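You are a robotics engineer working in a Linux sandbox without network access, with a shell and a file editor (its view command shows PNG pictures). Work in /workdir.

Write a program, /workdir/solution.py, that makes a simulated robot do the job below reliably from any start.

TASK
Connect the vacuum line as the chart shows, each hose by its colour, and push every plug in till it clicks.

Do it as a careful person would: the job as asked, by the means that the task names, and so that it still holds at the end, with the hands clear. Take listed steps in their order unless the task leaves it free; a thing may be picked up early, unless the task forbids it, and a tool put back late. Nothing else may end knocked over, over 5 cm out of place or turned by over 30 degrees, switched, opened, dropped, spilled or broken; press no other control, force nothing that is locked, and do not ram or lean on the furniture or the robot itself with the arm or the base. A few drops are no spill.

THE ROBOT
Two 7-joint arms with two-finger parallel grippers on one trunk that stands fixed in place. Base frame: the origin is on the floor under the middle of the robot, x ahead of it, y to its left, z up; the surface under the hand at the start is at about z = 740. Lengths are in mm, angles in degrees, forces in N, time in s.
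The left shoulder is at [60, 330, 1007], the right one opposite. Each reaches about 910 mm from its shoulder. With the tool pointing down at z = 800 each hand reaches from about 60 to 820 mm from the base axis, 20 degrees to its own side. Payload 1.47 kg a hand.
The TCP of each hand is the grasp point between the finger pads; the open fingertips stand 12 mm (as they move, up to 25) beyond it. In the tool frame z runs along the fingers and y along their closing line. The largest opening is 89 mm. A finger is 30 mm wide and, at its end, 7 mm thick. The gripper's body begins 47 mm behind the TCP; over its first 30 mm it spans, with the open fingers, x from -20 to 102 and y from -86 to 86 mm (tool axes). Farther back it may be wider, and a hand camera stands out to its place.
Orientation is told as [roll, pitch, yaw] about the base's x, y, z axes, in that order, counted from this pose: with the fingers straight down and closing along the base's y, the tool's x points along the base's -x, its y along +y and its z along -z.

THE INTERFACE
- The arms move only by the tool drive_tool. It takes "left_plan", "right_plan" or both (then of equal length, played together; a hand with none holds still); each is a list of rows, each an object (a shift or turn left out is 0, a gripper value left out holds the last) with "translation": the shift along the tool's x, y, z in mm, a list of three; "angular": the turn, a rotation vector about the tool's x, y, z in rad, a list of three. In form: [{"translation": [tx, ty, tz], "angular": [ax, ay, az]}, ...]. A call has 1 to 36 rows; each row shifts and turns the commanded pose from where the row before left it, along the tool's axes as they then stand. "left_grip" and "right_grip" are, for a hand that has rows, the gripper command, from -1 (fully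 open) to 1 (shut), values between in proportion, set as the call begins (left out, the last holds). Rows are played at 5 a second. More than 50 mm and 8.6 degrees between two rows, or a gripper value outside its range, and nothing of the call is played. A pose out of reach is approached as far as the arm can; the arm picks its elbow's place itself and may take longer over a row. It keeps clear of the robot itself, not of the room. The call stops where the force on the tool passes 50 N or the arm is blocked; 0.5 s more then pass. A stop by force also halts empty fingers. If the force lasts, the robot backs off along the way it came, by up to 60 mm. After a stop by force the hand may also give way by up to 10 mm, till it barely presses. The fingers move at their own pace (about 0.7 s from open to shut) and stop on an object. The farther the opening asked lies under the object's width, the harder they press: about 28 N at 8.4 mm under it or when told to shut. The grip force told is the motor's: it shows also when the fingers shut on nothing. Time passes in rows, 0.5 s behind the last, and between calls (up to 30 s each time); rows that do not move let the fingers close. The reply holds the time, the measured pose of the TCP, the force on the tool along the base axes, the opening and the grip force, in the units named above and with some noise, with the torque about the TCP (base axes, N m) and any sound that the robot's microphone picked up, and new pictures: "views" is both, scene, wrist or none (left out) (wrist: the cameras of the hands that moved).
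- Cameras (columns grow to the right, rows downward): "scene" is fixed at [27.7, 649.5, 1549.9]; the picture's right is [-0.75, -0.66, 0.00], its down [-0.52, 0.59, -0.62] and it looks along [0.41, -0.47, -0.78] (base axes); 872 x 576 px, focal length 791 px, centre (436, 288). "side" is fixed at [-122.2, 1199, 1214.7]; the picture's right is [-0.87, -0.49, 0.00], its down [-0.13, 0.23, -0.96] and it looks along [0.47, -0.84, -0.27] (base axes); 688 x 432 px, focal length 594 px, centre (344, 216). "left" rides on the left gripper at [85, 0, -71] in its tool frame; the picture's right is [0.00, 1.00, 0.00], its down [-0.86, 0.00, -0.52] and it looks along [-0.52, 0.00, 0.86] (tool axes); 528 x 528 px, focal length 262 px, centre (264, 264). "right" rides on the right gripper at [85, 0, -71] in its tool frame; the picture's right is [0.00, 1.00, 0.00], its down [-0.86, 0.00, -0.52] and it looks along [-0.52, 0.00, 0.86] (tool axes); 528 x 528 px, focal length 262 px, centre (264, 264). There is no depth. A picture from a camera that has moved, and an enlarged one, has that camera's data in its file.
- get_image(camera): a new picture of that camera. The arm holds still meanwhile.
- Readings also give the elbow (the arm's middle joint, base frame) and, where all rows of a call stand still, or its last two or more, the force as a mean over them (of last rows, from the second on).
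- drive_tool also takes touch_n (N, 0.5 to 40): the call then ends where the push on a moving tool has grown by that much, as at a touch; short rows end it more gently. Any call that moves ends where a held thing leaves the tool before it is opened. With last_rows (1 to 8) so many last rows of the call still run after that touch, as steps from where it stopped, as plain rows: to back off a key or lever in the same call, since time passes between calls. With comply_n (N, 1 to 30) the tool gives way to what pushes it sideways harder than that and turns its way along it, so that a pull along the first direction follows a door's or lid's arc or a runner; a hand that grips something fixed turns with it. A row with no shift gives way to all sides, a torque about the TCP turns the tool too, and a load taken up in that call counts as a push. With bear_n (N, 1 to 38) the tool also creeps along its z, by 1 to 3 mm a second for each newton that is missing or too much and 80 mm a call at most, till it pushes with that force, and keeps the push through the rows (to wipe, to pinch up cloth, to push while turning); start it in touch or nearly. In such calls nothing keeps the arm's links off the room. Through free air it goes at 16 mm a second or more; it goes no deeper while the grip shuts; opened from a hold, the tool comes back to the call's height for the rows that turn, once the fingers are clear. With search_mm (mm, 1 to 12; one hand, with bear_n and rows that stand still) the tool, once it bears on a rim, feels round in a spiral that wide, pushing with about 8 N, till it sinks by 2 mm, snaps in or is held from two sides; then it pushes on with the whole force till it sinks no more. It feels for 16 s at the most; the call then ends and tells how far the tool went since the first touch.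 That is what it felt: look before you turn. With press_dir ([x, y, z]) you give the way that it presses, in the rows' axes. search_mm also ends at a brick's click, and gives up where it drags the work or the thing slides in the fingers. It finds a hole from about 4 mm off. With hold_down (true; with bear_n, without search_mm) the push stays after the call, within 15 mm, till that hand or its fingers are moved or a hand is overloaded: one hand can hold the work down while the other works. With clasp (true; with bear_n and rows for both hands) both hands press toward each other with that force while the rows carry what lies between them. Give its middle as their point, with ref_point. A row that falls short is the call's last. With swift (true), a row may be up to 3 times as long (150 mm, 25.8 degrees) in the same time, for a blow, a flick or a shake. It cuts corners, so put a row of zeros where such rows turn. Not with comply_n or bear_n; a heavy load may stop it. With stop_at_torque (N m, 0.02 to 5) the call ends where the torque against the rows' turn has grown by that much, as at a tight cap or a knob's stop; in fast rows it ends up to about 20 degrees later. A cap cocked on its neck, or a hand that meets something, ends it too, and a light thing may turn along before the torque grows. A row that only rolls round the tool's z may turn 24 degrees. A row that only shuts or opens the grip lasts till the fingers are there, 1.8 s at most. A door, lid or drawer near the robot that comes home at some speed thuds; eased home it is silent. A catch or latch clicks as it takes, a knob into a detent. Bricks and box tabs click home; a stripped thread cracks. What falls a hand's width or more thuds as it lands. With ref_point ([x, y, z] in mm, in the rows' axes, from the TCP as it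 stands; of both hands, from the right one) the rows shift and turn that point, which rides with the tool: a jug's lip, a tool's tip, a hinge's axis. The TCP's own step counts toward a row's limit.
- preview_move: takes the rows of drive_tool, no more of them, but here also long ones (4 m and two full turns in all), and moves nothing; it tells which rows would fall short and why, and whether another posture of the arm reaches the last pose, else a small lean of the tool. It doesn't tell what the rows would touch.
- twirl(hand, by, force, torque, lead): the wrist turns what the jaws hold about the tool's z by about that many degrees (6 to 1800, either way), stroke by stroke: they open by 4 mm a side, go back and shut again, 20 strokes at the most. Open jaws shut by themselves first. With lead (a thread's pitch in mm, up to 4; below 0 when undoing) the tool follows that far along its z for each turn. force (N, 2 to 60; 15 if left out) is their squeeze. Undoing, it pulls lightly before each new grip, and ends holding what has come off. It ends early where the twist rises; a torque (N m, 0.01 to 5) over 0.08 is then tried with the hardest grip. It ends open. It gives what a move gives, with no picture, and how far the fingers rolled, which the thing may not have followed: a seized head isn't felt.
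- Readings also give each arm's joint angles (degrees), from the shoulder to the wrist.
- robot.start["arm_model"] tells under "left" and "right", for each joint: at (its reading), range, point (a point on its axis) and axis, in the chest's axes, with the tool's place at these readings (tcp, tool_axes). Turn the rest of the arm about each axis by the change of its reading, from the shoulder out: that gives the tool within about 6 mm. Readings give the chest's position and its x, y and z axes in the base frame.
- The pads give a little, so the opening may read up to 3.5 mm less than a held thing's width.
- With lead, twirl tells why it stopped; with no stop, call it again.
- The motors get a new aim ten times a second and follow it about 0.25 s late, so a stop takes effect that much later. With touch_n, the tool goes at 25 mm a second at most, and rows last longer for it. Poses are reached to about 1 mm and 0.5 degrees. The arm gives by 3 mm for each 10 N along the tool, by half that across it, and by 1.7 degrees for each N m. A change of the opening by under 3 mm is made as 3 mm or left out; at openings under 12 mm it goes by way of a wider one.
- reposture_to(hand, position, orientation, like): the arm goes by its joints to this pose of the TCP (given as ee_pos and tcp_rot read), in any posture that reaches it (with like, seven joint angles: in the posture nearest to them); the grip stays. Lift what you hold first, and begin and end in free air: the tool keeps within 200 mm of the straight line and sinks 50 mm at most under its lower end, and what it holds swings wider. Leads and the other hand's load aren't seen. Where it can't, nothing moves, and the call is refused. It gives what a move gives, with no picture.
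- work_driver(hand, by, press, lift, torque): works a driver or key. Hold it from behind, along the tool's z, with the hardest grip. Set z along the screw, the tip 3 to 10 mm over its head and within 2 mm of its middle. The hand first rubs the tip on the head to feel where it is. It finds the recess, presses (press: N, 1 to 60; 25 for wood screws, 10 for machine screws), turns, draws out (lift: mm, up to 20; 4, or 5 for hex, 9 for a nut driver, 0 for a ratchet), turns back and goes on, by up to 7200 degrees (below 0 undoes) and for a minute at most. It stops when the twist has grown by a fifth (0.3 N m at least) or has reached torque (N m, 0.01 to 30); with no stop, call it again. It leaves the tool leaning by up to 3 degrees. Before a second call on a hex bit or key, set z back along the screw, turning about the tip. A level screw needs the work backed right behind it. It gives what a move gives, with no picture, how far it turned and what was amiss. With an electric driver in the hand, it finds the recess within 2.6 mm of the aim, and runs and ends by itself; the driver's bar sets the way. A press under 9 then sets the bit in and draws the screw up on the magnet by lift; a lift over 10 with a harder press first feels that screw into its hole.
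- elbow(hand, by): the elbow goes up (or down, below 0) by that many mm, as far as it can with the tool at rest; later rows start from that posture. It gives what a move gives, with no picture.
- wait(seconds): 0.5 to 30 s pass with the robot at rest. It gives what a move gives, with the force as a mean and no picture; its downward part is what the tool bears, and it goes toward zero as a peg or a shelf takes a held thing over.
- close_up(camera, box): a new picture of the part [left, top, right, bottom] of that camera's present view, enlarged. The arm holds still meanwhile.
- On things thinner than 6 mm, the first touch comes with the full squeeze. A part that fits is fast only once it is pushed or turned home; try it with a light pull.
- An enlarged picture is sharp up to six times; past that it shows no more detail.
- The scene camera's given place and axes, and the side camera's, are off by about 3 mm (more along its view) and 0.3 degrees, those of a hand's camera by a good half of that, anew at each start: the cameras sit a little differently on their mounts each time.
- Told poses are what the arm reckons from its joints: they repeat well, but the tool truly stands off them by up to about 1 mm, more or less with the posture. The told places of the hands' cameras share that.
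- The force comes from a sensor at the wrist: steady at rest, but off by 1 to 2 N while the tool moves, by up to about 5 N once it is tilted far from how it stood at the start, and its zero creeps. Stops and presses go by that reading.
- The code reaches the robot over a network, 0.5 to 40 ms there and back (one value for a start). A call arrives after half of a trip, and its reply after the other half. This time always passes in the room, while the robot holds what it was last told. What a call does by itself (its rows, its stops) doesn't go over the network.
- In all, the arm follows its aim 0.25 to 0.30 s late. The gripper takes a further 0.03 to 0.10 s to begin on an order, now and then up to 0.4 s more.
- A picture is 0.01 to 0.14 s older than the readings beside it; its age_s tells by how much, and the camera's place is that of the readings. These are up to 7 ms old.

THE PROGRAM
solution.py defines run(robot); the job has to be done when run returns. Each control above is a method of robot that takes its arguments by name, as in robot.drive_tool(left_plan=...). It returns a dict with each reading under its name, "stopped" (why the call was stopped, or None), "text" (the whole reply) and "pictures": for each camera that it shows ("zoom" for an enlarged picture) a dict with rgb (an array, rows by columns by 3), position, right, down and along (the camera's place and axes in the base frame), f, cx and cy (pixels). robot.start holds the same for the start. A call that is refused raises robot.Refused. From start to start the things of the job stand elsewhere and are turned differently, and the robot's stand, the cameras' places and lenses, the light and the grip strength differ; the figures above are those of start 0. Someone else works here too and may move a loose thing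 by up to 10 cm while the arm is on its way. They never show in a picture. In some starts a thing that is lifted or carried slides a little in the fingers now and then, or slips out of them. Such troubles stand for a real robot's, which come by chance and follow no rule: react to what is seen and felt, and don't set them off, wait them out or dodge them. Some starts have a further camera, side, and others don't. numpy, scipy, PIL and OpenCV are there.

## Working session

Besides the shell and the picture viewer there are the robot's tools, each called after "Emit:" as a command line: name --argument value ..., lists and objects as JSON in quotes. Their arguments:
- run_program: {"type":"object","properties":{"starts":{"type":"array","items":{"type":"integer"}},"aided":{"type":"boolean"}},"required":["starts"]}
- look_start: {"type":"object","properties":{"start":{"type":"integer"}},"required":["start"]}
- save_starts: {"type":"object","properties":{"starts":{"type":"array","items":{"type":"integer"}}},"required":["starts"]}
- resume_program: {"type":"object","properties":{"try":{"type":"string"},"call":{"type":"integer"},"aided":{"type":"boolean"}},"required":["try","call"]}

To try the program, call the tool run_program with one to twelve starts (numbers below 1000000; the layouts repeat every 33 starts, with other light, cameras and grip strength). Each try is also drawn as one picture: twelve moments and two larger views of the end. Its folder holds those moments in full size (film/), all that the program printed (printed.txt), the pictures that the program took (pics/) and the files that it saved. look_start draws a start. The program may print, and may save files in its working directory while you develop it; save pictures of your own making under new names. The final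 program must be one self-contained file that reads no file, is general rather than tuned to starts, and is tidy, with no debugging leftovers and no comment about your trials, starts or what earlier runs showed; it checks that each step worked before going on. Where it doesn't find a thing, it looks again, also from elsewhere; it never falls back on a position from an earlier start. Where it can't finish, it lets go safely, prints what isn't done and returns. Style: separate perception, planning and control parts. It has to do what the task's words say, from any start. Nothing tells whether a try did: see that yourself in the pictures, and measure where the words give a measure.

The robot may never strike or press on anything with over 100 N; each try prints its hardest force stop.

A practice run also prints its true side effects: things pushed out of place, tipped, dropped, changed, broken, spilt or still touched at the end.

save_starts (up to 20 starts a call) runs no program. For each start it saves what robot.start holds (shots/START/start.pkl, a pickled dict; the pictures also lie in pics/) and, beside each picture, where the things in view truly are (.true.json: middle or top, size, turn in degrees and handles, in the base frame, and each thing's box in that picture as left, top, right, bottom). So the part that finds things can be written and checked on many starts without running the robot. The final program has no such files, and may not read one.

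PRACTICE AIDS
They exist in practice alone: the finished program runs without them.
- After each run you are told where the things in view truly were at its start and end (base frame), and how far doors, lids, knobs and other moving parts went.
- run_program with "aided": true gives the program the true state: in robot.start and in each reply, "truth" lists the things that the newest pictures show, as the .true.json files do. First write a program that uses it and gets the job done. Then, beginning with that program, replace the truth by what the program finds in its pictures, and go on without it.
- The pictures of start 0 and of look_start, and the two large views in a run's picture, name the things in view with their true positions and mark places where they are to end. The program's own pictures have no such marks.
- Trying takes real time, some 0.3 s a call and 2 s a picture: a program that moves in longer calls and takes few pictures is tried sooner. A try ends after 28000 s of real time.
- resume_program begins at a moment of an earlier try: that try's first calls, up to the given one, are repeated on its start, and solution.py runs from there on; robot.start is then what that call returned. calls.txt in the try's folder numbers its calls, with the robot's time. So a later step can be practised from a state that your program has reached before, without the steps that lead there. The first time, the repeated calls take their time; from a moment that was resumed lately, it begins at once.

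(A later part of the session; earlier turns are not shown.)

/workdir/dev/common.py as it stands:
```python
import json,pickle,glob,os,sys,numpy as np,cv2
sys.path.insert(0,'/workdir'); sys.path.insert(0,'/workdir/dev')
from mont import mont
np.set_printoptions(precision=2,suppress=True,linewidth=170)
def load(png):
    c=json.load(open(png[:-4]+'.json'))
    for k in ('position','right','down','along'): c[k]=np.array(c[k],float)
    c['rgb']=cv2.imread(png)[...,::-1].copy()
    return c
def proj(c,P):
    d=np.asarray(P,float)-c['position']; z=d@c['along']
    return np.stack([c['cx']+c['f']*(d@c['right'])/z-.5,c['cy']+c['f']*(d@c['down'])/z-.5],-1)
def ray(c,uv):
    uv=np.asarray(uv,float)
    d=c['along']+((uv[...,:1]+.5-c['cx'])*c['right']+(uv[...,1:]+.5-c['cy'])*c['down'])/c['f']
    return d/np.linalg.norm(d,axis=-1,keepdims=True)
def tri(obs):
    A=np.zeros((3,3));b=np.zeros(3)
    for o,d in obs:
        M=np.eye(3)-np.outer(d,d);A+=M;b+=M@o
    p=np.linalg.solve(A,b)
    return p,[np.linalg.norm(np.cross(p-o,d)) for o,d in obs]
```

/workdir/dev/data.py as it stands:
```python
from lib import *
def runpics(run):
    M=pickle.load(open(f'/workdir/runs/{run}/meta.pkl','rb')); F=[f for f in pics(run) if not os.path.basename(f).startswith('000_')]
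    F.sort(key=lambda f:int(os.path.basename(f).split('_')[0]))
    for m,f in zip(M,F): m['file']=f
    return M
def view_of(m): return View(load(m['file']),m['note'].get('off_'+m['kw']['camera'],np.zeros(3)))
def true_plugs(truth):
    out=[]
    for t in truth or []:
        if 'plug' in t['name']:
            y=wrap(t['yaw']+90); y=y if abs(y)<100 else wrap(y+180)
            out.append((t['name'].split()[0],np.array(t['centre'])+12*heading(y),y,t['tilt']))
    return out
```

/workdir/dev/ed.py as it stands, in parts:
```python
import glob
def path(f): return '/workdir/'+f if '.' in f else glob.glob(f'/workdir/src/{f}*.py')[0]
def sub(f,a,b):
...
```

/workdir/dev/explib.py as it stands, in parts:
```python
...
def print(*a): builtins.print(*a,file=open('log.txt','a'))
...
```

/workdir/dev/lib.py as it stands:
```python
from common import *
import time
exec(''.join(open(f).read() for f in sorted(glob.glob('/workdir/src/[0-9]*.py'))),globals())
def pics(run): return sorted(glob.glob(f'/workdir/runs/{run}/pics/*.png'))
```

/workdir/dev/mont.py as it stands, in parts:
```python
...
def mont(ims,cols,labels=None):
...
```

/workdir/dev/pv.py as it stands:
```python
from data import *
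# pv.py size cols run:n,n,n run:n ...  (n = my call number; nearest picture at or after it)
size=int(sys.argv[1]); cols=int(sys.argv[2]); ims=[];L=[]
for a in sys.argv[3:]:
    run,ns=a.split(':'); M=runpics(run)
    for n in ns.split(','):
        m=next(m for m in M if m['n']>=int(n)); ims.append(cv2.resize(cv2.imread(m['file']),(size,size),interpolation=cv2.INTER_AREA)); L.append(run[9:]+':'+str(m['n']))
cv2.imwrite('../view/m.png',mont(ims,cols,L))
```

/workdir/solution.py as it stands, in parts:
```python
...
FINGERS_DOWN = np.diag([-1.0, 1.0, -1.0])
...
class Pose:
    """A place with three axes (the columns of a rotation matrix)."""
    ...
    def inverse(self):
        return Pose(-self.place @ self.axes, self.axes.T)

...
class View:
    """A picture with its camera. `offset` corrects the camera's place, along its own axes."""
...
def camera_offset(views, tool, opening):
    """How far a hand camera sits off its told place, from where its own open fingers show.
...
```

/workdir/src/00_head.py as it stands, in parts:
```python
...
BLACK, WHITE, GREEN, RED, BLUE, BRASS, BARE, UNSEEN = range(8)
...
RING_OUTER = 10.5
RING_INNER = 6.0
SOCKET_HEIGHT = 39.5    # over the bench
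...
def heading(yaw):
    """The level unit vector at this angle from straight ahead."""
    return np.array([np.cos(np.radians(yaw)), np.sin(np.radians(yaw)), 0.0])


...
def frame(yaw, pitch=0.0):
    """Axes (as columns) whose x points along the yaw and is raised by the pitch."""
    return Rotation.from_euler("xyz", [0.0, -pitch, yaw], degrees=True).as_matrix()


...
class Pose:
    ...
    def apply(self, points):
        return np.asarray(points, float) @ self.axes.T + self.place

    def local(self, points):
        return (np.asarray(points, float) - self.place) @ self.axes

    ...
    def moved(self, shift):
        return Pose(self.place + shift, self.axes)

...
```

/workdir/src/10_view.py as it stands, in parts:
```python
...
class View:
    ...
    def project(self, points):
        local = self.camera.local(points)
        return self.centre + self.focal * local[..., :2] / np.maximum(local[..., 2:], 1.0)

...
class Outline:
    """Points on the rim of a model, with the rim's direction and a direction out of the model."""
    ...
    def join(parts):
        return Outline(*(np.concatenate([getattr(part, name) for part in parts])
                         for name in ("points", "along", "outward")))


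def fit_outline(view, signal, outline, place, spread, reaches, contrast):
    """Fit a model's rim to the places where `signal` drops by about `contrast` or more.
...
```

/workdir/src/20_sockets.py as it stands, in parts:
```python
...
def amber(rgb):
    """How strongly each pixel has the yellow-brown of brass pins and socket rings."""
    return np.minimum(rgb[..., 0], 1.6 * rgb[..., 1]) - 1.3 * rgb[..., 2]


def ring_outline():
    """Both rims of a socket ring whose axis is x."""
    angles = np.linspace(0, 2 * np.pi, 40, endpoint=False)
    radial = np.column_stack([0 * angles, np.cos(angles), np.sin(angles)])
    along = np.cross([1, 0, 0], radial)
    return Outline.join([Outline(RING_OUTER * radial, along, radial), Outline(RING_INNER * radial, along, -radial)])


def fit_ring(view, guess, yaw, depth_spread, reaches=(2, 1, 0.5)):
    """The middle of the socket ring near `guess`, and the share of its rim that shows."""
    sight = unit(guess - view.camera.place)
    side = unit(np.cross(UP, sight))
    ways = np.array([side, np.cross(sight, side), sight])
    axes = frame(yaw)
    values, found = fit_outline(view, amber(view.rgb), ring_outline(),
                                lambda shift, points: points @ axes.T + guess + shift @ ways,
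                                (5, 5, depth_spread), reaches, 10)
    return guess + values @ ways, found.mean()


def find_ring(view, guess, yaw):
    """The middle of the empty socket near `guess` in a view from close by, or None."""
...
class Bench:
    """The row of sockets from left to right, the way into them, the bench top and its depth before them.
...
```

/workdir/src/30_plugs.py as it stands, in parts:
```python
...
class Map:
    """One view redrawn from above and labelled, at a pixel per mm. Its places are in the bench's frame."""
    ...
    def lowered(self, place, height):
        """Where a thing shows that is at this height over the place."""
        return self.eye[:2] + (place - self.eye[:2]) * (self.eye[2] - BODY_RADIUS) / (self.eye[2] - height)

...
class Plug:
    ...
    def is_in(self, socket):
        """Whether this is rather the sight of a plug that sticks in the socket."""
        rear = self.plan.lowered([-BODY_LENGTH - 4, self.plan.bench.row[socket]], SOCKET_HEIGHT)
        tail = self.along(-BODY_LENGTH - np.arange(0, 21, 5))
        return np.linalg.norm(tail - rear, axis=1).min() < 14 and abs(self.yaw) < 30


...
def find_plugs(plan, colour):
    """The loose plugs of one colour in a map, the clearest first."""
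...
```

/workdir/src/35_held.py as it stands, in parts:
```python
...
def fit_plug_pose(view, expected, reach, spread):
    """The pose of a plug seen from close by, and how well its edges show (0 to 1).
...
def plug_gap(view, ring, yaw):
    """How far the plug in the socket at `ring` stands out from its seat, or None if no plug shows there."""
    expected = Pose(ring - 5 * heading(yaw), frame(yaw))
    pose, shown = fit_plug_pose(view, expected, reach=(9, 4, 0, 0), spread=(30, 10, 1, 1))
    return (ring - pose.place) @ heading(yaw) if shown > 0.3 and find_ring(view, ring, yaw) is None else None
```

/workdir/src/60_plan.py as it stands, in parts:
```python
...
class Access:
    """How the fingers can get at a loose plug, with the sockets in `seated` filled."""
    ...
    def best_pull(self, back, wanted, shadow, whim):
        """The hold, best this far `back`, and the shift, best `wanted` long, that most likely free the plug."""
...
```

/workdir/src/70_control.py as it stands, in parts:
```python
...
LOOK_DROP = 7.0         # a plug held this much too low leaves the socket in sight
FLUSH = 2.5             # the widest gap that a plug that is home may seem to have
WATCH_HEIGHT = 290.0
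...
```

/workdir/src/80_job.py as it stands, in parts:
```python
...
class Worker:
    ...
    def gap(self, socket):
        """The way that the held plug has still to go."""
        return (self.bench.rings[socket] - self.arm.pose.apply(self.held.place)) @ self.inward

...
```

View /workdir/view/m.png

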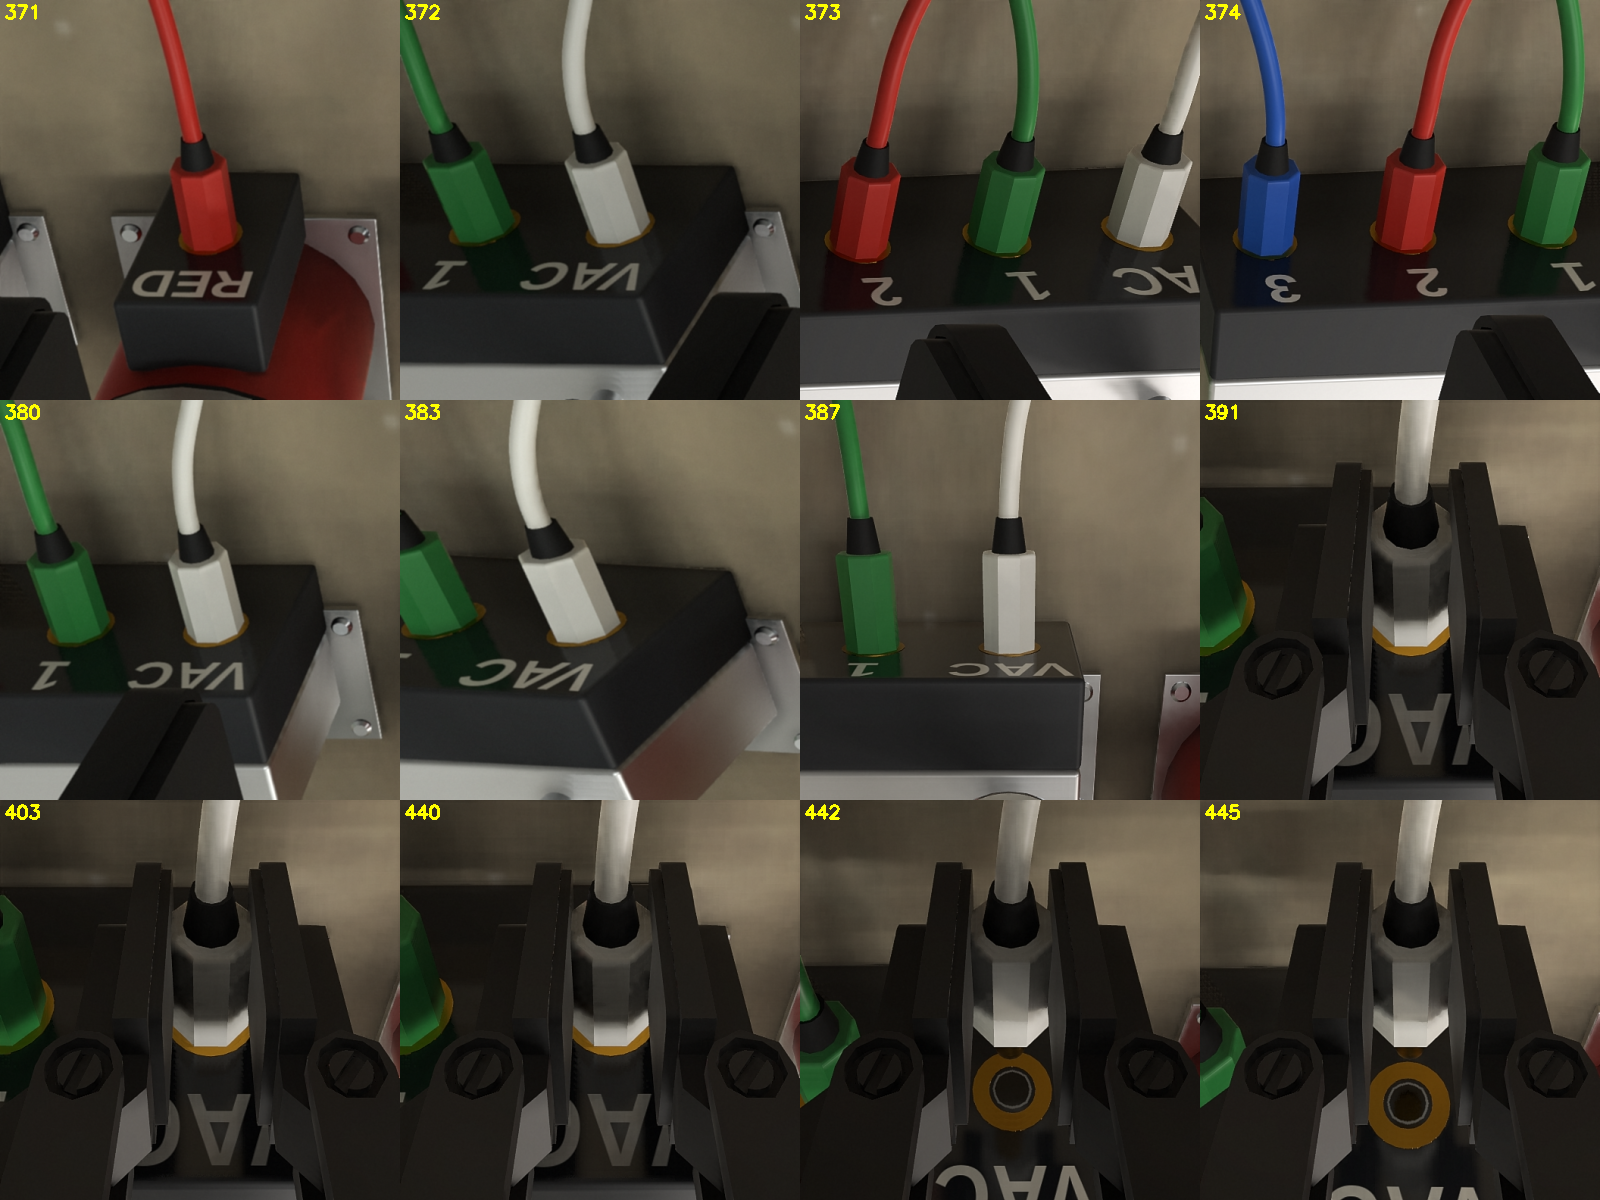

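```bash
cd /workdir/dev && md5sum ../solution.py && cat ../runs/026_start139760/pics/372_zoom.json; echo; cat > t_fa.py <<'EOF'
from lib import *
d='/workdir/runs/026_start139760/pics/'
st=[View(load(d+f'{n}.png')) for n in ('001_left','005_left','002_right','008_right')]
# tool pose from camera: camera at [85,0,-71], axes given
A=np.column_stack([[0,1,0],[-0.857,0,-0.515],[-0.515,0,0.857]])
import json
s=pickle.load(open('/workdir/shots/0/start.pkl','rb'))
v0=View(s['pictures']['left']); T0=Pose(np.array(s['left_ee_pos'],float),Rotation.from_euler('xyz',s['left_tcp_rot'],degrees=True).as_matrix()@FINGERS_DOWN)
mount=T0.inverse()@v0.camera
print(mount)
off={}
for h,vs in (('left',st[:2]),('right',st[2:])):
    off[h]=camera_offset(vs,vs[1].camera@mount.inverse(),88.8); print(h,off[h])
EOF
python3 t_fa.py
```

```text
1debae8f74fca7f47bba86f728b0f8e6  ../solution.py
{"position": [283.7, 197.6, 1097.2], "right": [-0.0586, 0.9983, 0.0004], "down": [0.8532, 0.0499, 0.5193], "along": [0.5184, 0.0308, -0.8546], "f": 1574.4, "cx": 1176.0, "cy": 132.0, "age_s": 0.026}
Pose(place=array([ 85.4 ,  -0.35, -70.3 ]), axes=array([[ 0.  , -0.86, -0.52],
       [ 1.  ,  0.  ,  0.  ],
       [-0.  , -0.52,  0.86]]))
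left [ 0.76  0.75 -1.55]
right [-1.96  0.85 -1.08]
```

```bash
cd /workdir/dev && cat >> t_fa.py <<'EOF'
yaw=3.15; inw=heading(yaw); A=frame(yaw)
true={0:[514,355,776],1:[520,243,776],2:[522,196,776],3:[528,95,776],4:[534,-16,776],5:[536,-62,776],6:[539,-108,776],7:[541,-154,776],8:[548,-264,776],9:[555,-394,776]}
true={k:np.array(v,float)+12*inw for k,v in true.items()}
names=sorted((os.path.basename(f) for f in glob.glob(d+'*_zoom.png')),key=lambda n:int(n.split('_')[0]))
print([n.split('_')[0] for n in names][-40:])
for n in (51,87,123,158,191,224,258,289,322,352,442,445,535,537):
  for h in off:
    v=View(load(d+f'{n:03d}_zoom.png'),off[h]); k=min(true,key=lambda k:abs((true[k]-v.camera.place)@A[:,1]))
    r=find_ring(v,true[k],yaw); print(n,h,k,None if r is None else (r-true[k])@A,end=' | ')
  print()
for n in (372,380,383,387):
    v=View(load(d+f'{n}_zoom.png'),off['left']); ring=true[4]
    P,sh=fit_plug_pose(v,Pose(ring-5*inw,A),(9,4,0,0),(30,10,1,1)); print(n,(ring-P.place)@A,sh,find_ring(v,ring,yaw))
EOF
python3 t_fa.py
```

```text
Pose(place=array([ 85.4 ,  -0.35, -70.3 ]), axes=array([[ 0.  , -0.86, -0.52],
       [ 1.  ,  0.  ,  0.  ],
       [-0.  , -0.52,  0.86]]))
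left [ 0.76  0.75 -1.55]
right [-1.96  0.85 -1.08]
['496', '500', '513', '517', '529', '533', '535', '537', '554', '555', '556', '557', '558', '559', '560', '561', '562', '563', '566', '569', '571', '575', '588', '592', '604', '608', '620', '625', '627', '629', '645', '646', '647', '648', '649', '650', '651', '652', '653', '654']
51 left 8 [-0.45  1.97 -0.07] | 51 right 8 [-0.08 -0.76 -0.35] | 
87 left 9 [-0.82  1.67 -0.72] | 87 right 9 [-0.49 -1.06 -0.6 ] | 
123 left 0 [-1.73 -0.62 -0.16] | 123 right 0 [-1.34 -3.35 -0.45] | 
158 left 1 [ 0.28  1.8  -0.07] | 158 right 1 [ 0.62 -0.92 -0.34] | 
191 left 2 [-0.69  0.52  0.21] | 191 right 2 [-0.33 -2.21 -0.05] | 
224 left 5 [-0.47  0.24  0.39] | 224 right 5 [-0.1  -2.48  0.1 ] | 
258 left 7 [ 0.83  2.57 -0.85] | 258 right 7 [ 1.18 -0.16 -1.13] | 
289 left 6 [ 0.08  2.7  -0.27] | 289 right 6 [ 0.42 -0.03 -0.54] | 
322 left 3 [-1.28 -0.13  0.19] | 322 right 3 [-0.87 -2.85 -0.09] | 
352 left 4 [ 0.08  2.5  -0.43] | 352 right 4 [ 0.39 -0.23 -0.7 ] | 
442 left 4 [ 0.17  2.41 -0.26] | 442 right 4 [ 0.53 -0.31 -0.56] | 
445 left 4 [ 0.24  2.49 -0.26] | 445 right 4 [ 0.63 -0.24 -0.53] | 
535 left 4 [-0.04  2.41 -0.11] | 535 right 4 [ 0.28 -0.32 -0.38] | 
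537 left 4 [ 0.12  2.74 -0.3 ] | 537 right 4 [ 0.47  0.01 -0.58] | 
372 [ 2.5  -1.92  0.  ] 0.6960051009843663 None
380 [ 2.2  -1.02  0.  ] 0.7488981197916764 None
383 [ 3.4  -2.22  0.  ] 0.6635425193058212 None
387 [-0.3  -2.64  0.  ] 0.8176517983173326 None
```

```bash
cd /workdir; cd dev; cat > t_gap.py <<'EOF'
from data import *
from multiprocessing import Pool
def rim(view, ring, yaw, span=100):
    a=np.radians(np.linspace(-span,span,25)); radial=np.column_stack([0*a,np.sin(a),np.cos(a)])
    o=Outline(RING_OUTER*radial,np.cross([1,0,0],radial),radial); P=Pose(ring,frame(yaw))
    s,f=fit_outline(view,amber(view.rgb),o,lambda s,p:P.apply(p+[*s,0]),(4,4),(6,3,1.5,0.7),10)
    return s,f.mean()
def one(run):
    try: M=[m for m in runpics(run) if 'gap_at' in m['who'] and 'box' in m['kw']]
    except Exception as e: return []
    out=[]
    for m in M:
        S,yaw,top,depth=m['note']['bench']; S=S.copy()
        for k,r in m['note'].get('seated',{}).items(): S[k]=r
        v=view_of(m); A=frame(yaw)
        k=int(np.argmin(np.linalg.norm(v.project(S-15*A[:,0])-np.array(v.rgb.shape[:2])/2,axis=1)))
        P,sh=fit_plug_pose(v,Pose(S[k]-5*A[:,0],A),(9,4,0,0),(30,10,1,1))
        s,f=rim(v,S[k],yaw); g=(S[k]-P.place)@A
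        t=min(true_plugs(m['truth']),key=lambda t:np.linalg.norm(t[1]-S[k]),default=None)
        tg=(S[k]-t[1])@A if t else np.full(3,np.nan)
        out.append((run,m['n'],k,'press' in m['who'],[sh,g[0],g[1],s[0],s[1],f,g[0]+s[0],g[1]+s[1],*tg]))
    return out
if __name__=='__main__':
    runs=[os.path.basename(d) for p in sys.argv[1:] for d in sorted(glob.glob(f'/workdir/runs/{p}*'))]
    with Pool(4) as p: R=sum(p.map(one,runs),[])
    pickle.dump(R,open('gap.pkl','wb')); print(len(R))
EOF
nproc; time python3 t_gap.py 015 016 017 018 019 020 021 022 023 024; python3 - <<'EOF'
import pickle,numpy as np
np.set_printoptions(precision=2,suppress=True,linewidth=170)
R=pickle.load(open('/workdir/dev/gap.pkl','rb'))
X=np.array([r[4] for r in R]); inn=(abs(X[:,9])<4)&(abs(X[:,10])<4)&(X[:,8]<16)
print('cols sh g gy sx sy found gap gapy tx ty tz')
print(inn.sum(),len(X))
for q in (0,1,5,50,95,99,100): print(q,np.percentile(X[inn],q,axis=0))
for r,x,i in zip(R,X,inn):
    if i and (x[5]<0.6 or abs(x[6]-np.median(X[inn,6]))>0.8 or r[3]): print(r[:4],x)
print('not in'); 
for q in (0,50,95,100): print(q,np.nanpercentile(X[~inn],q,axis=0))
EOF
```

```text
2
636
cols sh g gy sx sy found gap gapy tx ty tz
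576 636
0 [ 0.35 -4.2  -3.48 -3.75 -3.35  0.   -1.47 -1.18 -2.34 -1.98 -2.19]
1 [ 0.39 -2.6  -2.65 -2.   -2.27  0.72 -0.29 -1.07 -1.36 -1.47 -1.45]
5 [ 0.46 -1.9  -1.71 -1.32 -1.47  0.8  -0.19 -0.72 -1.09 -0.87 -1.41]
50 [ 0.68 -0.4  -0.06  0.47  0.13  0.92  0.04  0.02 -0.15  0.12 -0.09]
95 [0.81 1.4  1.5  2.15 1.68 1.   1.5  0.4  1.04 0.93 0.73]
99 [0.84 2.13 2.37 2.89 2.47 1.   2.74 0.72 2.04 1.24 1.14]
100 [0.86 5.7  3.36 4.52 3.38 1.   4.16 0.97 3.04 1.52 1.7 ]
('015_start49', 283, 8, False) [ 0.65 -0.8  -0.    2.33  0.16  0.96  1.53  0.16  0.05  0.19 -1.44]
('015_start49', 299, 8, False) [ 0.65 -0.9  -0.96  2.45  0.29  0.92  1.55 -0.67  0.05  0.19 -1.44]
('015_start49', 315, 8, False) [ 0.64 -0.7  -1.02  2.26  0.28  0.96  1.56 -0.74  0.05  0.19 -1.44]
('015_start49', 331, 8, False) [ 0.66 -0.7  -1.14  2.19  0.33  0.96  1.49 -0.81  1.04  0.16 -1.44]
('015_start49', 347, 8, False) [ 0.65 -0.7  -1.2   2.23  0.43  0.92  1.53 -0.77  1.04  0.16 -1.44]
('015_start49', 363, 8, False) [ 0.64 -0.7  -1.02  2.42  0.23  0.96  1.72 -0.79  1.04  0.16 -1.44]
('015_start49', 379, 8, False) [ 0.65 -0.4  -1.02  2.14  0.3   0.92  1.74 -0.72  1.04  0.16 -1.44]
('015_start49', 395, 8, False) [ 0.65 -0.4  -1.44  2.18  0.51  0.92  1.78 -0.93  1.04  0.16 -1.44]
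('015_start49', 411, 8, False) [ 0.67 -0.4  -0.78  2.31 -0.06  0.92  1.91 -0.84  1.04  0.16 -0.44]
('015_start49', 427, 8, False) [ 0.67 -0.2  -1.32  2.15  0.42  0.92  1.95 -0.9   1.04  0.16 -0.44]
('015_start49', 443, 8, False) [ 0.66  0.3  -1.32  1.85  0.38  0.96  2.15 -0.94  1.04  0.16 -1.44]
('015_start49', 459, 8, False) [ 0.67  0.1  -1.14  1.85  0.4   0.92  1.95 -0.74  1.04  0.16 -1.44]
('015_start49', 475, 8, False) [ 0.68 -0.1  -1.14  2.11  0.33  0.96  2.01 -0.81  1.04  0.16 -1.44]
('015_start49', 491, 8, False) [ 0.68  0.2  -1.08  1.84  0.18  0.92  2.04 -0.9   1.04  0.16 -1.44]
('015_start49', 507, 8, False) [ 0.68 -0.   -1.02  2.04  0.08  0.96  2.04 -0.94  1.04  0.16 -1.44]
('015_start49', 523, 8, False) [ 0.69  0.2  -1.32  1.99  0.39  0.96  2.19 -0.93  2.04  0.12 -1.44]
('015_start49', 539, 8, False) [ 0.68  0.4  -1.44  1.97  0.41  0.96  2.37 -1.03  2.04 -0.09 -0.44]
('015_start49', 555, 8, False) [ 0.7   0.6  -1.08  2.06  0.44  0.96  2.66 -0.64  2.04  0.12 -1.44]
('015_start49', 571, 8, False) [ 0.68  0.5  -1.32  2.09  0.2   0.96  2.59 -1.12  2.04 -0.09 -0.44]
('015_start49', 587, 8, False) [ 0.69  1.1  -1.26  1.6   0.31  0.96  2.7  -0.95  2.04  0.12 -1.44]
('015_start49', 603, 8, False) [ 0.69  0.6  -1.2   1.89  0.16  0.96  2.49 -1.04  2.04  0.12 -1.44]
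('015_start49', 619, 8, False) [ 0.7   0.8  -1.2   1.92  0.1   0.92  2.72 -1.1   2.04  0.12 -1.44]
('015_start49', 635, 8, False) [ 0.68  1.3  -1.08  1.43 -0.02  0.96  2.73 -1.1   2.04  0.12 -1.44]
('015_start49', 651, 8, False) [ 0.7   0.8  -1.44  1.99  0.31  0.96  2.79 -1.13  2.04  0.12 -1.44]
('015_start49', 667, 8, False) [ 0.69  1.   -1.14  1.91  0.11  1.    2.91 -1.03  2.04 -0.09 -1.44]
('015_start49', 683, 8, False) [ 0.7   1.   -1.14  1.86  0.08  0.96  2.86 -1.06  3.04  0.09 -0.44]
('015_start49', 699, 8, False) [ 0.66  1.3  -1.38  1.97  0.2   0.92  3.27 -1.18  3.04  0.09 -1.44]
('015_start49', 715, 8, False) [ 0.69  1.4  -1.32  1.7   0.16  1.    3.1  -1.16  3.04  0.09 -0.44]
('016_start56', 48, 7, False) [ 0.47  5.7   3.36 -1.54 -3.35  0.52  4.16  0.01  0.32  0.73 -0.21]
('017_start55', 450, 8, False) [ 0.58  0.2  -0.6   1.27  0.08  0.96  1.47 -0.52  1.82  0.37  0.85]
('018_start63', 524, 8, False) [ 0.39 -0.8  -1.08 -0.67  0.08  0.   -1.47 -1.    0.51 -0.57 -0.47]
('019_start68', 369, 7, False) [0.71 1.1  0.3  0.12 0.61 0.96 1.22 0.91 1.58 0.49 0.14]
('019_start75', 350, 1, False) [ 0.6   2.9   0.12 -1.97 -0.21  1.    0.93 -0.09  0.33  0.27 -0.44]
('019_start75', 362, 1, False) [ 0.62  3.2   0.36 -2.06 -0.25  0.92  1.14  0.11  0.33  0.27 -0.44]
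('019_start75', 366, 1, False) [ 0.63  2.   -0.12 -0.96 -0.04  0.96  1.04 -0.16  0.33  0.27 -0.44]
('019_start79', 351, 1, False) [ 0.58  1.1  -0.42  0.45  0.63  0.92  1.55  0.21  0.64  0.34 -0.42]
not in
0 [  0.19  -3.9   -3.72  -1.95  -1.34   0.8   -3.05  -3.54  -1.33 -46.95  -1.15]
50 [ 0.25 -0.7   0.18 -0.43  0.07  1.   -0.9   0.16  1.71 10.37  1.  ]
95 [ 0.32  3.8   2.54  1.46  1.09  1.    2.59  2.37 20.93 46.67 31.06]
100 [ 0.33 12.7   4.02  2.28  1.83  1.   13.08  4.27 52.44 87.61 32.25]
real	0m18.606s
user	0m33.767s
sys	0m2.590s
```

```bash
cd /workdir/dev && python3 pv.py 400 4 016_start56:48 018_start63:524 019_start79:351 017_start55:450; python3 - <<'EOF'
import pickle,numpy as np
np.set_printoptions(precision=2,suppress=True,linewidth=170)
R=pickle.load(open('/workdir/dev/gap.pkl','rb'))
X=np.array([r[4] for r in R if r[0][:3] in('023','024')]); inn=(abs(X[:,9])<4)&(abs(X[:,10])<4)&(X[:,8]<16)
print(inn.sum(), np.percentile(X[inn,6],[0,1,50,99,100]), np.percentile(X[inn,5],[0,1,50]))
EOF
```

```text
240 [-0.56 -0.28  0.03  0.55  0.71] [0.72 0.76 0.92]
```

View /workdir/view/m.png

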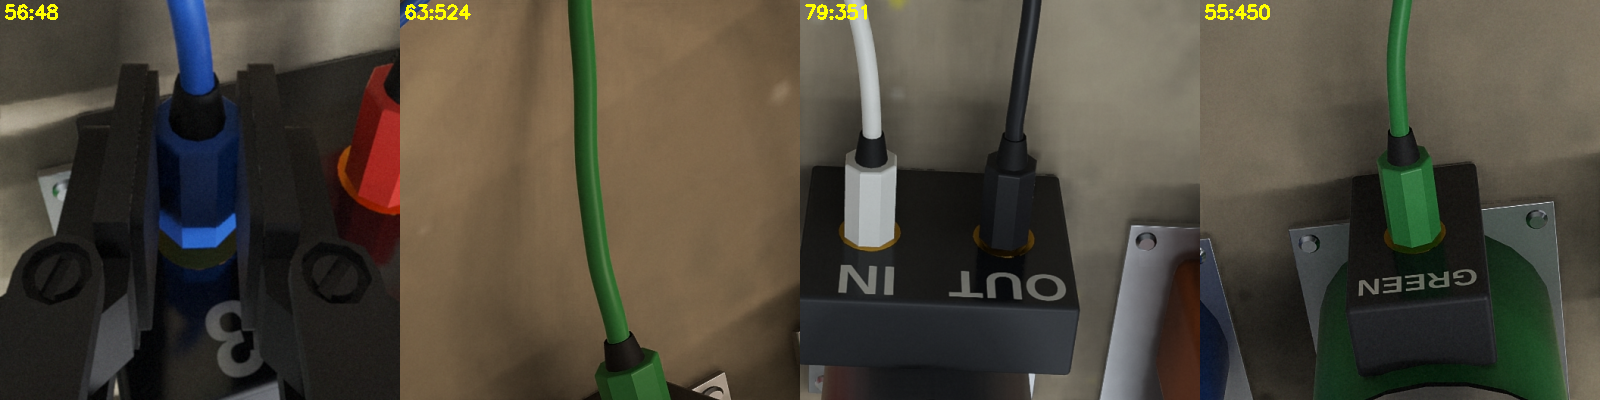

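```bash
cd /workdir/dev && cat ed.py; python3 - <<'EOF'
import re
def sub(f,a,b):
    p='/workdir/src/'+f; s=open(p).read(); assert s.count(a)==1,(f,a,s.count(a)); open(p,'w').write(s.replace(a,b))
sub('20_sockets.py','''def ring_outline():
    """Both rims of a socket ring whose axis is x."""
    angles = np.linspace(0, 2 * np.pi, 40, endpoint=False)
    radial = np.column_stack([0 * angles, np.cos(angles), np.sin(angles)])
    along = np.cross([1, 0, 0], radial)
    return Outline.join([Outline(RING_OUTER * radial, along, radial), Outline(RING_INNER * radial, along, -radial)])
''','''def ring_rims(angles):
    """The outer and the inner rim of a socket ring whose axis is x, at these angles from its top."""
    radial = np.column_stack([0 * angles, np.sin(np.radians(angles)), np.cos(np.radians(angles))])
    along = np.cross([1, 0, 0], radial)
    return Outline(RING_OUTER * radial, along, radial), Outline(RING_INNER * radial, along, -radial)
''')
sub('20_sockets.py','amber(view.rgb), ring_outline(),','amber(view.rgb), Outline.join(ring_rims(np.arange(0, 360, 9))),')
sub('35_held.py','''    """How far the plug in the socket at `ring` stands out from its seat, or None if no plug shows there."""
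    expected = Pose(ring - 5 * heading(yaw), frame(yaw))
    pose, shown = fit_plug_pose(view, expected, reach=(9, 4, 0, 0), spread=(30, 10, 1, 1))
    return (ring - pose.place) @ heading(yaw) if shown > 0.3 and find_ring(view, ring, yaw) is None else None
''','''    """How far the plug in the socket at `ring` stands out from its seat, or None if no plug shows there.

    It is measured against the ring's upper rim in the same picture, so the camera's own errors drop out.
    """
    seat = Pose(ring, frame(yaw))
    plug, shown = fit_plug_pose(view, seat.moved(-5 * heading(yaw)), reach=(10, 5, 0, 0), spread=(30, 10, 1, 1))
    if shown < 0.3 or find_ring(view, ring, yaw) is not None:
        return None
    shift, found = fit_outline(view, amber(view.rgb), ring_rims(np.linspace(-100, 100, 25))[0],
                               lambda shift, points: seat.apply(points + [*shift, 0]), (4, 4), (6, 3, 1.5, 0.7), 10)
    return (shift[0] if found.mean() > 0.6 else 0.0) - seat.local(plug.place)[0]
''')
sub('70_control.py','FLUSH = 2.5 ','FLUSH = 1.2 ')
EOF
cat >> t_fa.py <<'EOF'
print('new')
for n in (372,380,383,387,465,473,476,558,566,569,649):
    v=View(load(d+f'{n}_zoom.png'),off['left']); print(n,round(plug_gap(v,true[4],yaw),2),round(plug_gap(v,true[4]+[1.5,-1,1.5],yaw),2),round(plug_gap(v,true[4]+[-4,3,-1.5],yaw),2))
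EOF
python3 t_fa.py | sed -n '12,40p'
python3 - <<'EOF'
from lib import *
d='/workdir/runs/025_start644665/'
calls=[l.split() for l in open(d+'calls.txt')]
pc=[int(l[0]) for l in calls if l[3] in('get_image','close_up')]
F=sorted((f for f in glob.glob(d+'pics/*.png') if not os.path.basename(f).startswith('000_')),key=lambda f:int(os.path.basename(f).split('_')[0]))
print(len(pc),len(F)); m=dict(zip(pc,F)); print([n for n in pc if n>320])
ns=[326,351,381,401,444,458,478,496,499,517]
ns=[min(n2 for n2 in pc if n2>=n) for n in ns]
cv2.imwrite('../view/m.png',mont([cv2.resize(cv2.imread(m[n]),(360,360),interpolation=cv2.INTER_AREA) for n in ns],5,[str(n) for n in ns]))
EOF
```

```text
import glob
def path(f): return '/workdir/'+f if '.' in f else glob.glob(f'/workdir/src/{f}*.py')[0]
def sub(f,a,b):
    f=path(f); s=open(f).read(); assert s.count(a)>=1,(f,a); open(f,'w').write(s.replace(a,b,1))
def between(f,a,b,new):
    """replace from the start of a up to (not including) b; b=None: to the end"""
    f=path(f); s=open(f).read(); i=s.index(a); j=len(s) if b is None else s.index(b,i); open(f,'w').write(s[:i]+new+s[j:])
224 left 5 [-0.47  0.24  0.39] | 224 right 5 [-0.1  -2.48  0.1 ] | 
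258 left 7 [ 0.83  2.57 -0.85] | 258 right 7 [ 1.18 -0.16 -1.13] | 
289 left 6 [ 0.08  2.7  -0.27] | 289 right 6 [ 0.42 -0.03 -0.54] | 
322 left 3 [-1.29 -0.13  0.2 ] | 322 right 3 [-0.87 -2.85 -0.09] | 
352 left 4 [ 0.08  2.5  -0.43] | 352 right 4 [ 0.39 -0.23 -0.7 ] | 
442 left 4 [ 0.17  2.41 -0.26] | 442 right 4 [ 0.53 -0.31 -0.56] | 
445 left 4 [ 0.24  2.49 -0.26] | 445 right 4 [ 0.63 -0.24 -0.53] | 
535 left 4 [-0.04  2.41 -0.11] | 535 right 4 [ 0.28 -0.32 -0.38] | 
537 left 4 [ 0.13  2.74 -0.3 ] | 537 right 4 [ 0.5   0.02 -0.59] | 
372 [ 2.5  -1.92  0.  ] 0.6960051009843663 None
380 [ 2.2  -1.02  0.  ] 0.7488981197916764 None
383 [ 3.4  -2.22  0.  ] 0.6635425193058212 None
387 [-0.3  -2.64  0.  ] 0.8176517983173326 None
new
372 0.17 0.04 0.31
380 0.09 -0.06 0.33
383 -0.05 -0.1 0.06
387 -0.01 -0.15 0.12
465 0.13 -0.01 0.35
473 0.19 0.05 0.31
476 0.04 -0.1 0.17
558 0.22 -0.03 0.46
566 0.25 0.21 0.48
569 -0.03 -0.08 0.21
649 0.22 0.07 0.35
157 157
[322, 323, 326, 335, 336, 337, 340, 341, 342, 343, 346, 347, 348, 349, 352, 365, 366, 369, 370, 371, 372, 375, 376, 377, 378, 381, 384, 385, 386, 389, 390, 391, 392, 395, 396, 397, 398, 401, 407, 412, 428, 429, 432, 433, 434, 435, 438, 439, 440, 441, 444, 447, 448, 449, 452, 453, 454, 455, 458, 461, 462, 463, 466, 467, 468, 469, 472, 473, 474, 475, 478, 492, 493, 496, 499, 513, 514, 517, 523, 528, 542, 546, 561, 562, 563, 564, 565, 566, 567, 568, 569, 570]
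```

View /workdir/view/m.png

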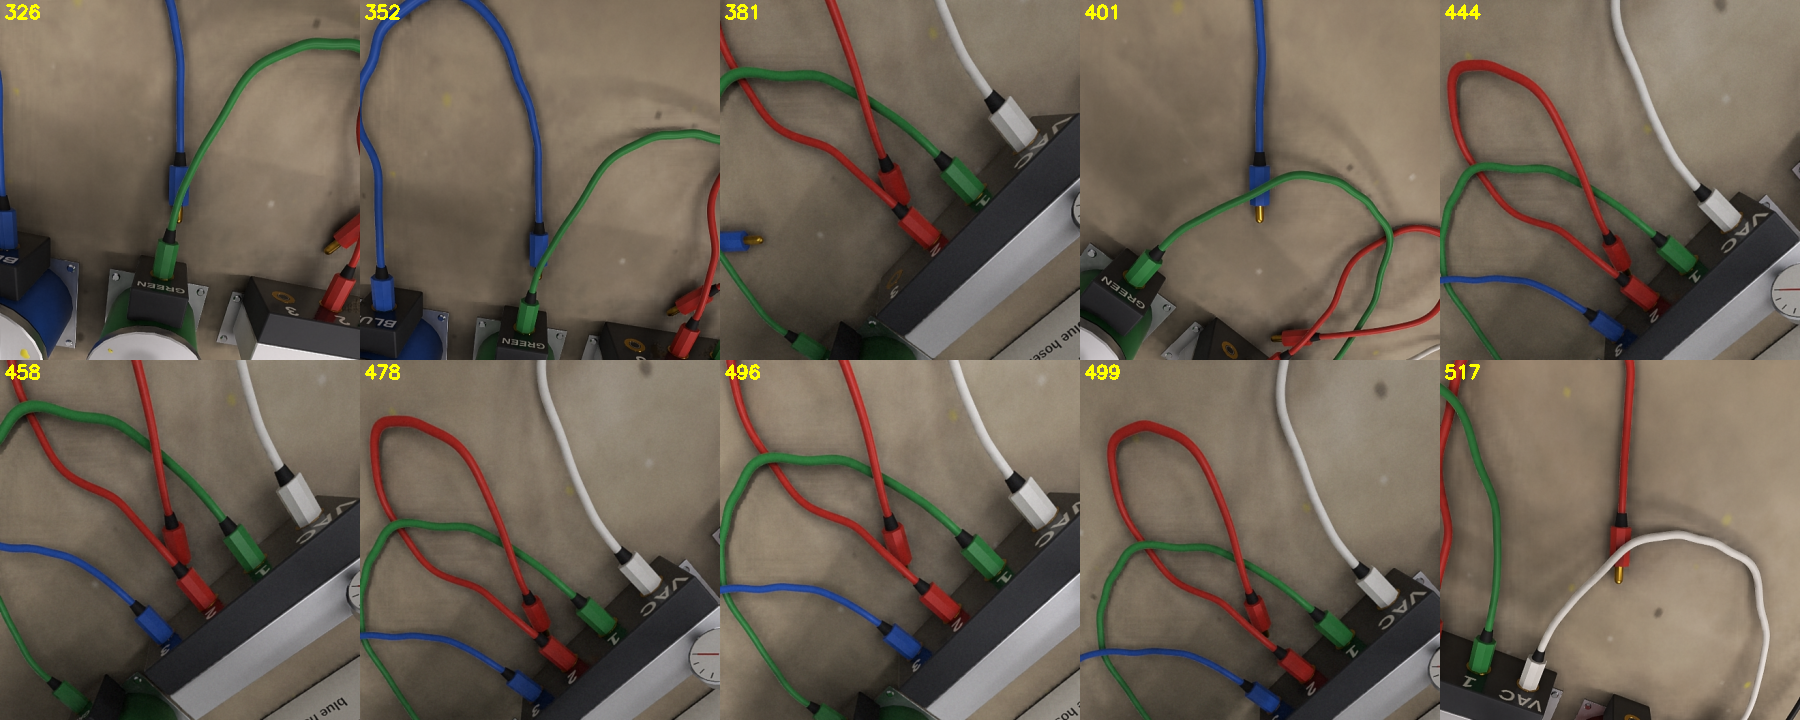

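```bash
cd /workdir/dev && cat > t_fb.py <<'EOF'
from lib import *
d='/workdir/runs/025_start644665/'
calls=[l.split() for l in open(d+'calls.txt')]
pc=[int(l[0]) for l in calls if l[3] in('get_image','close_up')]
F=sorted((f for f in glob.glob(d+'pics/*.png') if not os.path.basename(f).startswith('000_')),key=lambda f:int(os.path.basename(f).split('_')[0]))
m=dict(zip(pc,F))
T=np.array([[492,469],[503,358],[507,312],[515,210],[526,100],[531,54],[535,8],[539,-38],[549,-148],[561,-277]],float)
yaw=5.28; b=Bench(np.c_[T,np.full(10,779.7)]+12*heading(yaw),yaw,740.2); b.depth=330
print(b.row)
for n in (365,366,369,370,371,372,375,376,377,378,381,444,458,478,496,499):
    plan=Map(View(load(m[n])),b)
    print(n,[(p.place.round().tolist(),round(p.yaw),round(float(p.score),2),bool(p.is_in(6))) for p in find_plugs(plan,RED)], plan.lowered(np.array([-34,b.row[6]]),SOCKET_HEIGHT))
EOF
python3 t_fb.py
```

```text
[ 374.59  263.05  216.88  114.57    4.03  -42.24  -88.41 -134.58 -245.04 -374.59]
365 [([-145.0, -122.0], -34, 0.6, False), ([21.0, -105.0], 17, 0.56, True), ([20.0, -136.0], -40, 0.4, False)] [ -13.02 -118.73]
366 [([-32.0, -89.0], -45, 0.92, False), ([24.0, -97.0], -24, 0.38, True), ([27.0, -61.0], 8, 0.38, True)] [-12.96 -74.39]
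369 [([-29.0, -90.0], -18, 0.79, False), ([21.0, -101.0], 15, 0.56, True), ([21.0, -131.0], -36, 0.38, False)] [ -12.94 -113.41]
370 [] [ -12.95 -113.42]
371 [] [-12.89 -80.28]
372 [([-30.0, -89.0], -42, 0.91, False), ([24.0, -99.0], -24, 0.4, True), ([26.0, -65.0], 12, 0.38, True)] [-12.89 -80.28]
375 [] [ -13.58 -125.84]
376 [] [ -13.58 -125.84]
377 [] [-13.03 -65.38]
378 [([-33.0, -87.0], -49, 1.0, False), ([23.0, -74.0], -13, 0.57, True), ([26.0, -53.0], 12, 0.4, True)] [-13.03 -65.38]
381 [([6.0, -93.0], 0, 0.99, True), ([-59.0, -75.0], 151, 0.79, False), ([22.0, -117.0], -32, 0.38, False)] [-29.34 -93.71]
444 [([-30.0, -88.0], -24, 1.0, False), ([12.0, -102.0], -3, 0.85, True), ([21.0, -125.0], -36, 0.35, False)] [-24.68 -99.24]
458 [([6.0, -94.0], 0, 1.08, True), ([-33.0, -89.0], -29, 0.83, False), ([21.0, -121.0], -36, 0.38, False)] [-28.92 -93.  ]
478 [([-29.0, -88.0], -23, 0.93, False), ([12.0, -103.0], -4, 0.85, True), ([21.0, -125.0], -36, 0.35, False)] [-24.55 -99.12]
496 [([9.0, -93.0], 0, 1.11, True), ([-51.0, -90.0], -31, 0.84, False)] [-26.94 -93.48]
499 [([13.0, -94.0], 5, 0.88, True), ([-50.0, -89.0], -30, 0.73, False)] [-22.39 -99.02]
```

```bash
cd /workdir/dev && cat >> t_fb.py <<'EOF'
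W=(0,0,1,3,1,2,3,4,2,4); seated=set(range(10))-{3}
rng=np.random.default_rng(1)
for n in (381,444,458,478):
  for k in range(6):
    off=rng.normal(0,1.5,3)
    plan=Map(View(load(m[n]),off),b)
    P=[p for p in find_plugs(plan,RED) if not p.is_in(6)]
    a=Access(P[0],W,seated); r=a.best_pull(62,50,lambda p:0,lambda:0)
    print(n,[(p.place.round().tolist(),round(p.yaw),round(float(p.score),2)) for p in P],len(a.line),len(a.holds),r and (r[0].back,r[1].round()))
EOF
python3 t_fb.py | tail -24
```

```text
381 [([-58.0, -74.0], 151, 0.8), ([22.0, -117.0], -32, 0.4)] 50 0 None
381 [([-60.0, -76.0], 151, 0.84), ([22.0, -119.0], -32, 0.38)] 50 0 None
381 [([-33.0, -90.0], -29, 0.81), ([22.0, -117.0], -32, 0.4)] 34 20 (110.0, array([-25., -13.]))
381 [([-59.0, -74.0], 152, 0.79)] 50 0 None
381 [([-59.0, -74.0], 150, 0.81), ([22.0, -117.0], -32, 0.38)] 50 0 None
381 [([-59.0, -73.0], 151, 0.84), ([22.0, -115.0], -32, 0.38)] 50 0 None
444 [([-30.0, -89.0], -24, 0.91), ([21.0, -127.0], -36, 0.35)] 50 36 (122.0, array([-25.,  12.]))
444 [([-29.0, -90.0], -23, 0.95), ([21.0, -127.0], -36, 0.35)] 50 35 (122.0, array([-25.,  12.]))
444 [([-36.0, -89.0], -24, 0.92)] 50 38 (122.0, array([-26.,  11.]))
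444 [([-31.0, -89.0], -26, 0.94), ([22.0, -119.0], -32, 0.4)] 50 36 (122.0, array([-25.,  12.]))
444 [([-29.0, -84.0], -22, 1.0), ([21.0, -121.0], -36, 0.35)] 50 35 (122.0, array([-25.,  12.]))
444 [([-27.0, -87.0], -23, 0.97)] 50 35 (122.0, array([-47.,   9.]))
458 [([-35.0, -88.0], -29, 0.86), ([22.0, -115.0], -32, 0.38)] 33 19 (50.0, array([-27.,   5.]))
458 [([-35.0, -87.0], -29, 0.88), ([22.0, -115.0], -32, 0.35)] 33 19 (50.0, array([-27.,   7.]))
458 [([-34.0, -88.0], -29, 0.86), ([22.0, -115.0], -32, 0.4)] 33 19 (50.0, array([-27.,   6.]))
458 [([-59.0, -73.0], 152, 0.8), ([22.0, -115.0], -32, 0.4)] 50 0 None
458 [([-31.0, -89.0], -29, 0.84), ([22.0, -115.0], -32, 0.38)] 33 19 (50.0, array([-28.,   5.]))
458 [([-33.0, -90.0], -29, 0.84), ([22.0, -117.0], -32, 0.4)] 33 19 (50.0, array([-27.,   6.]))
478 [([-29.0, -86.0], -22, 0.93), ([21.0, -123.0], -36, 0.35)] 50 36 (122.0, array([-25.,  12.]))
478 [([-31.0, -86.0], -23, 0.94), ([21.0, -125.0], -36, 0.38)] 50 37 (118.0, array([-25.,  12.]))
478 [([-29.0, -88.0], -23, 0.93)] 50 36 (122.0, array([-25.,  12.]))
478 [([-31.0, -89.0], -21, 0.95), ([21.0, -127.0], -36, 0.38)] 50 37 (122.0, array([-25.,  12.]))
478 [([-29.0, -89.0], -24, 0.92)] 50 36 (122.0, array([-25.,  12.]))
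478 [([-28.0, -89.0], -22, 0.95)] 50 35 (122.0, array([-25.,  12.]))
```

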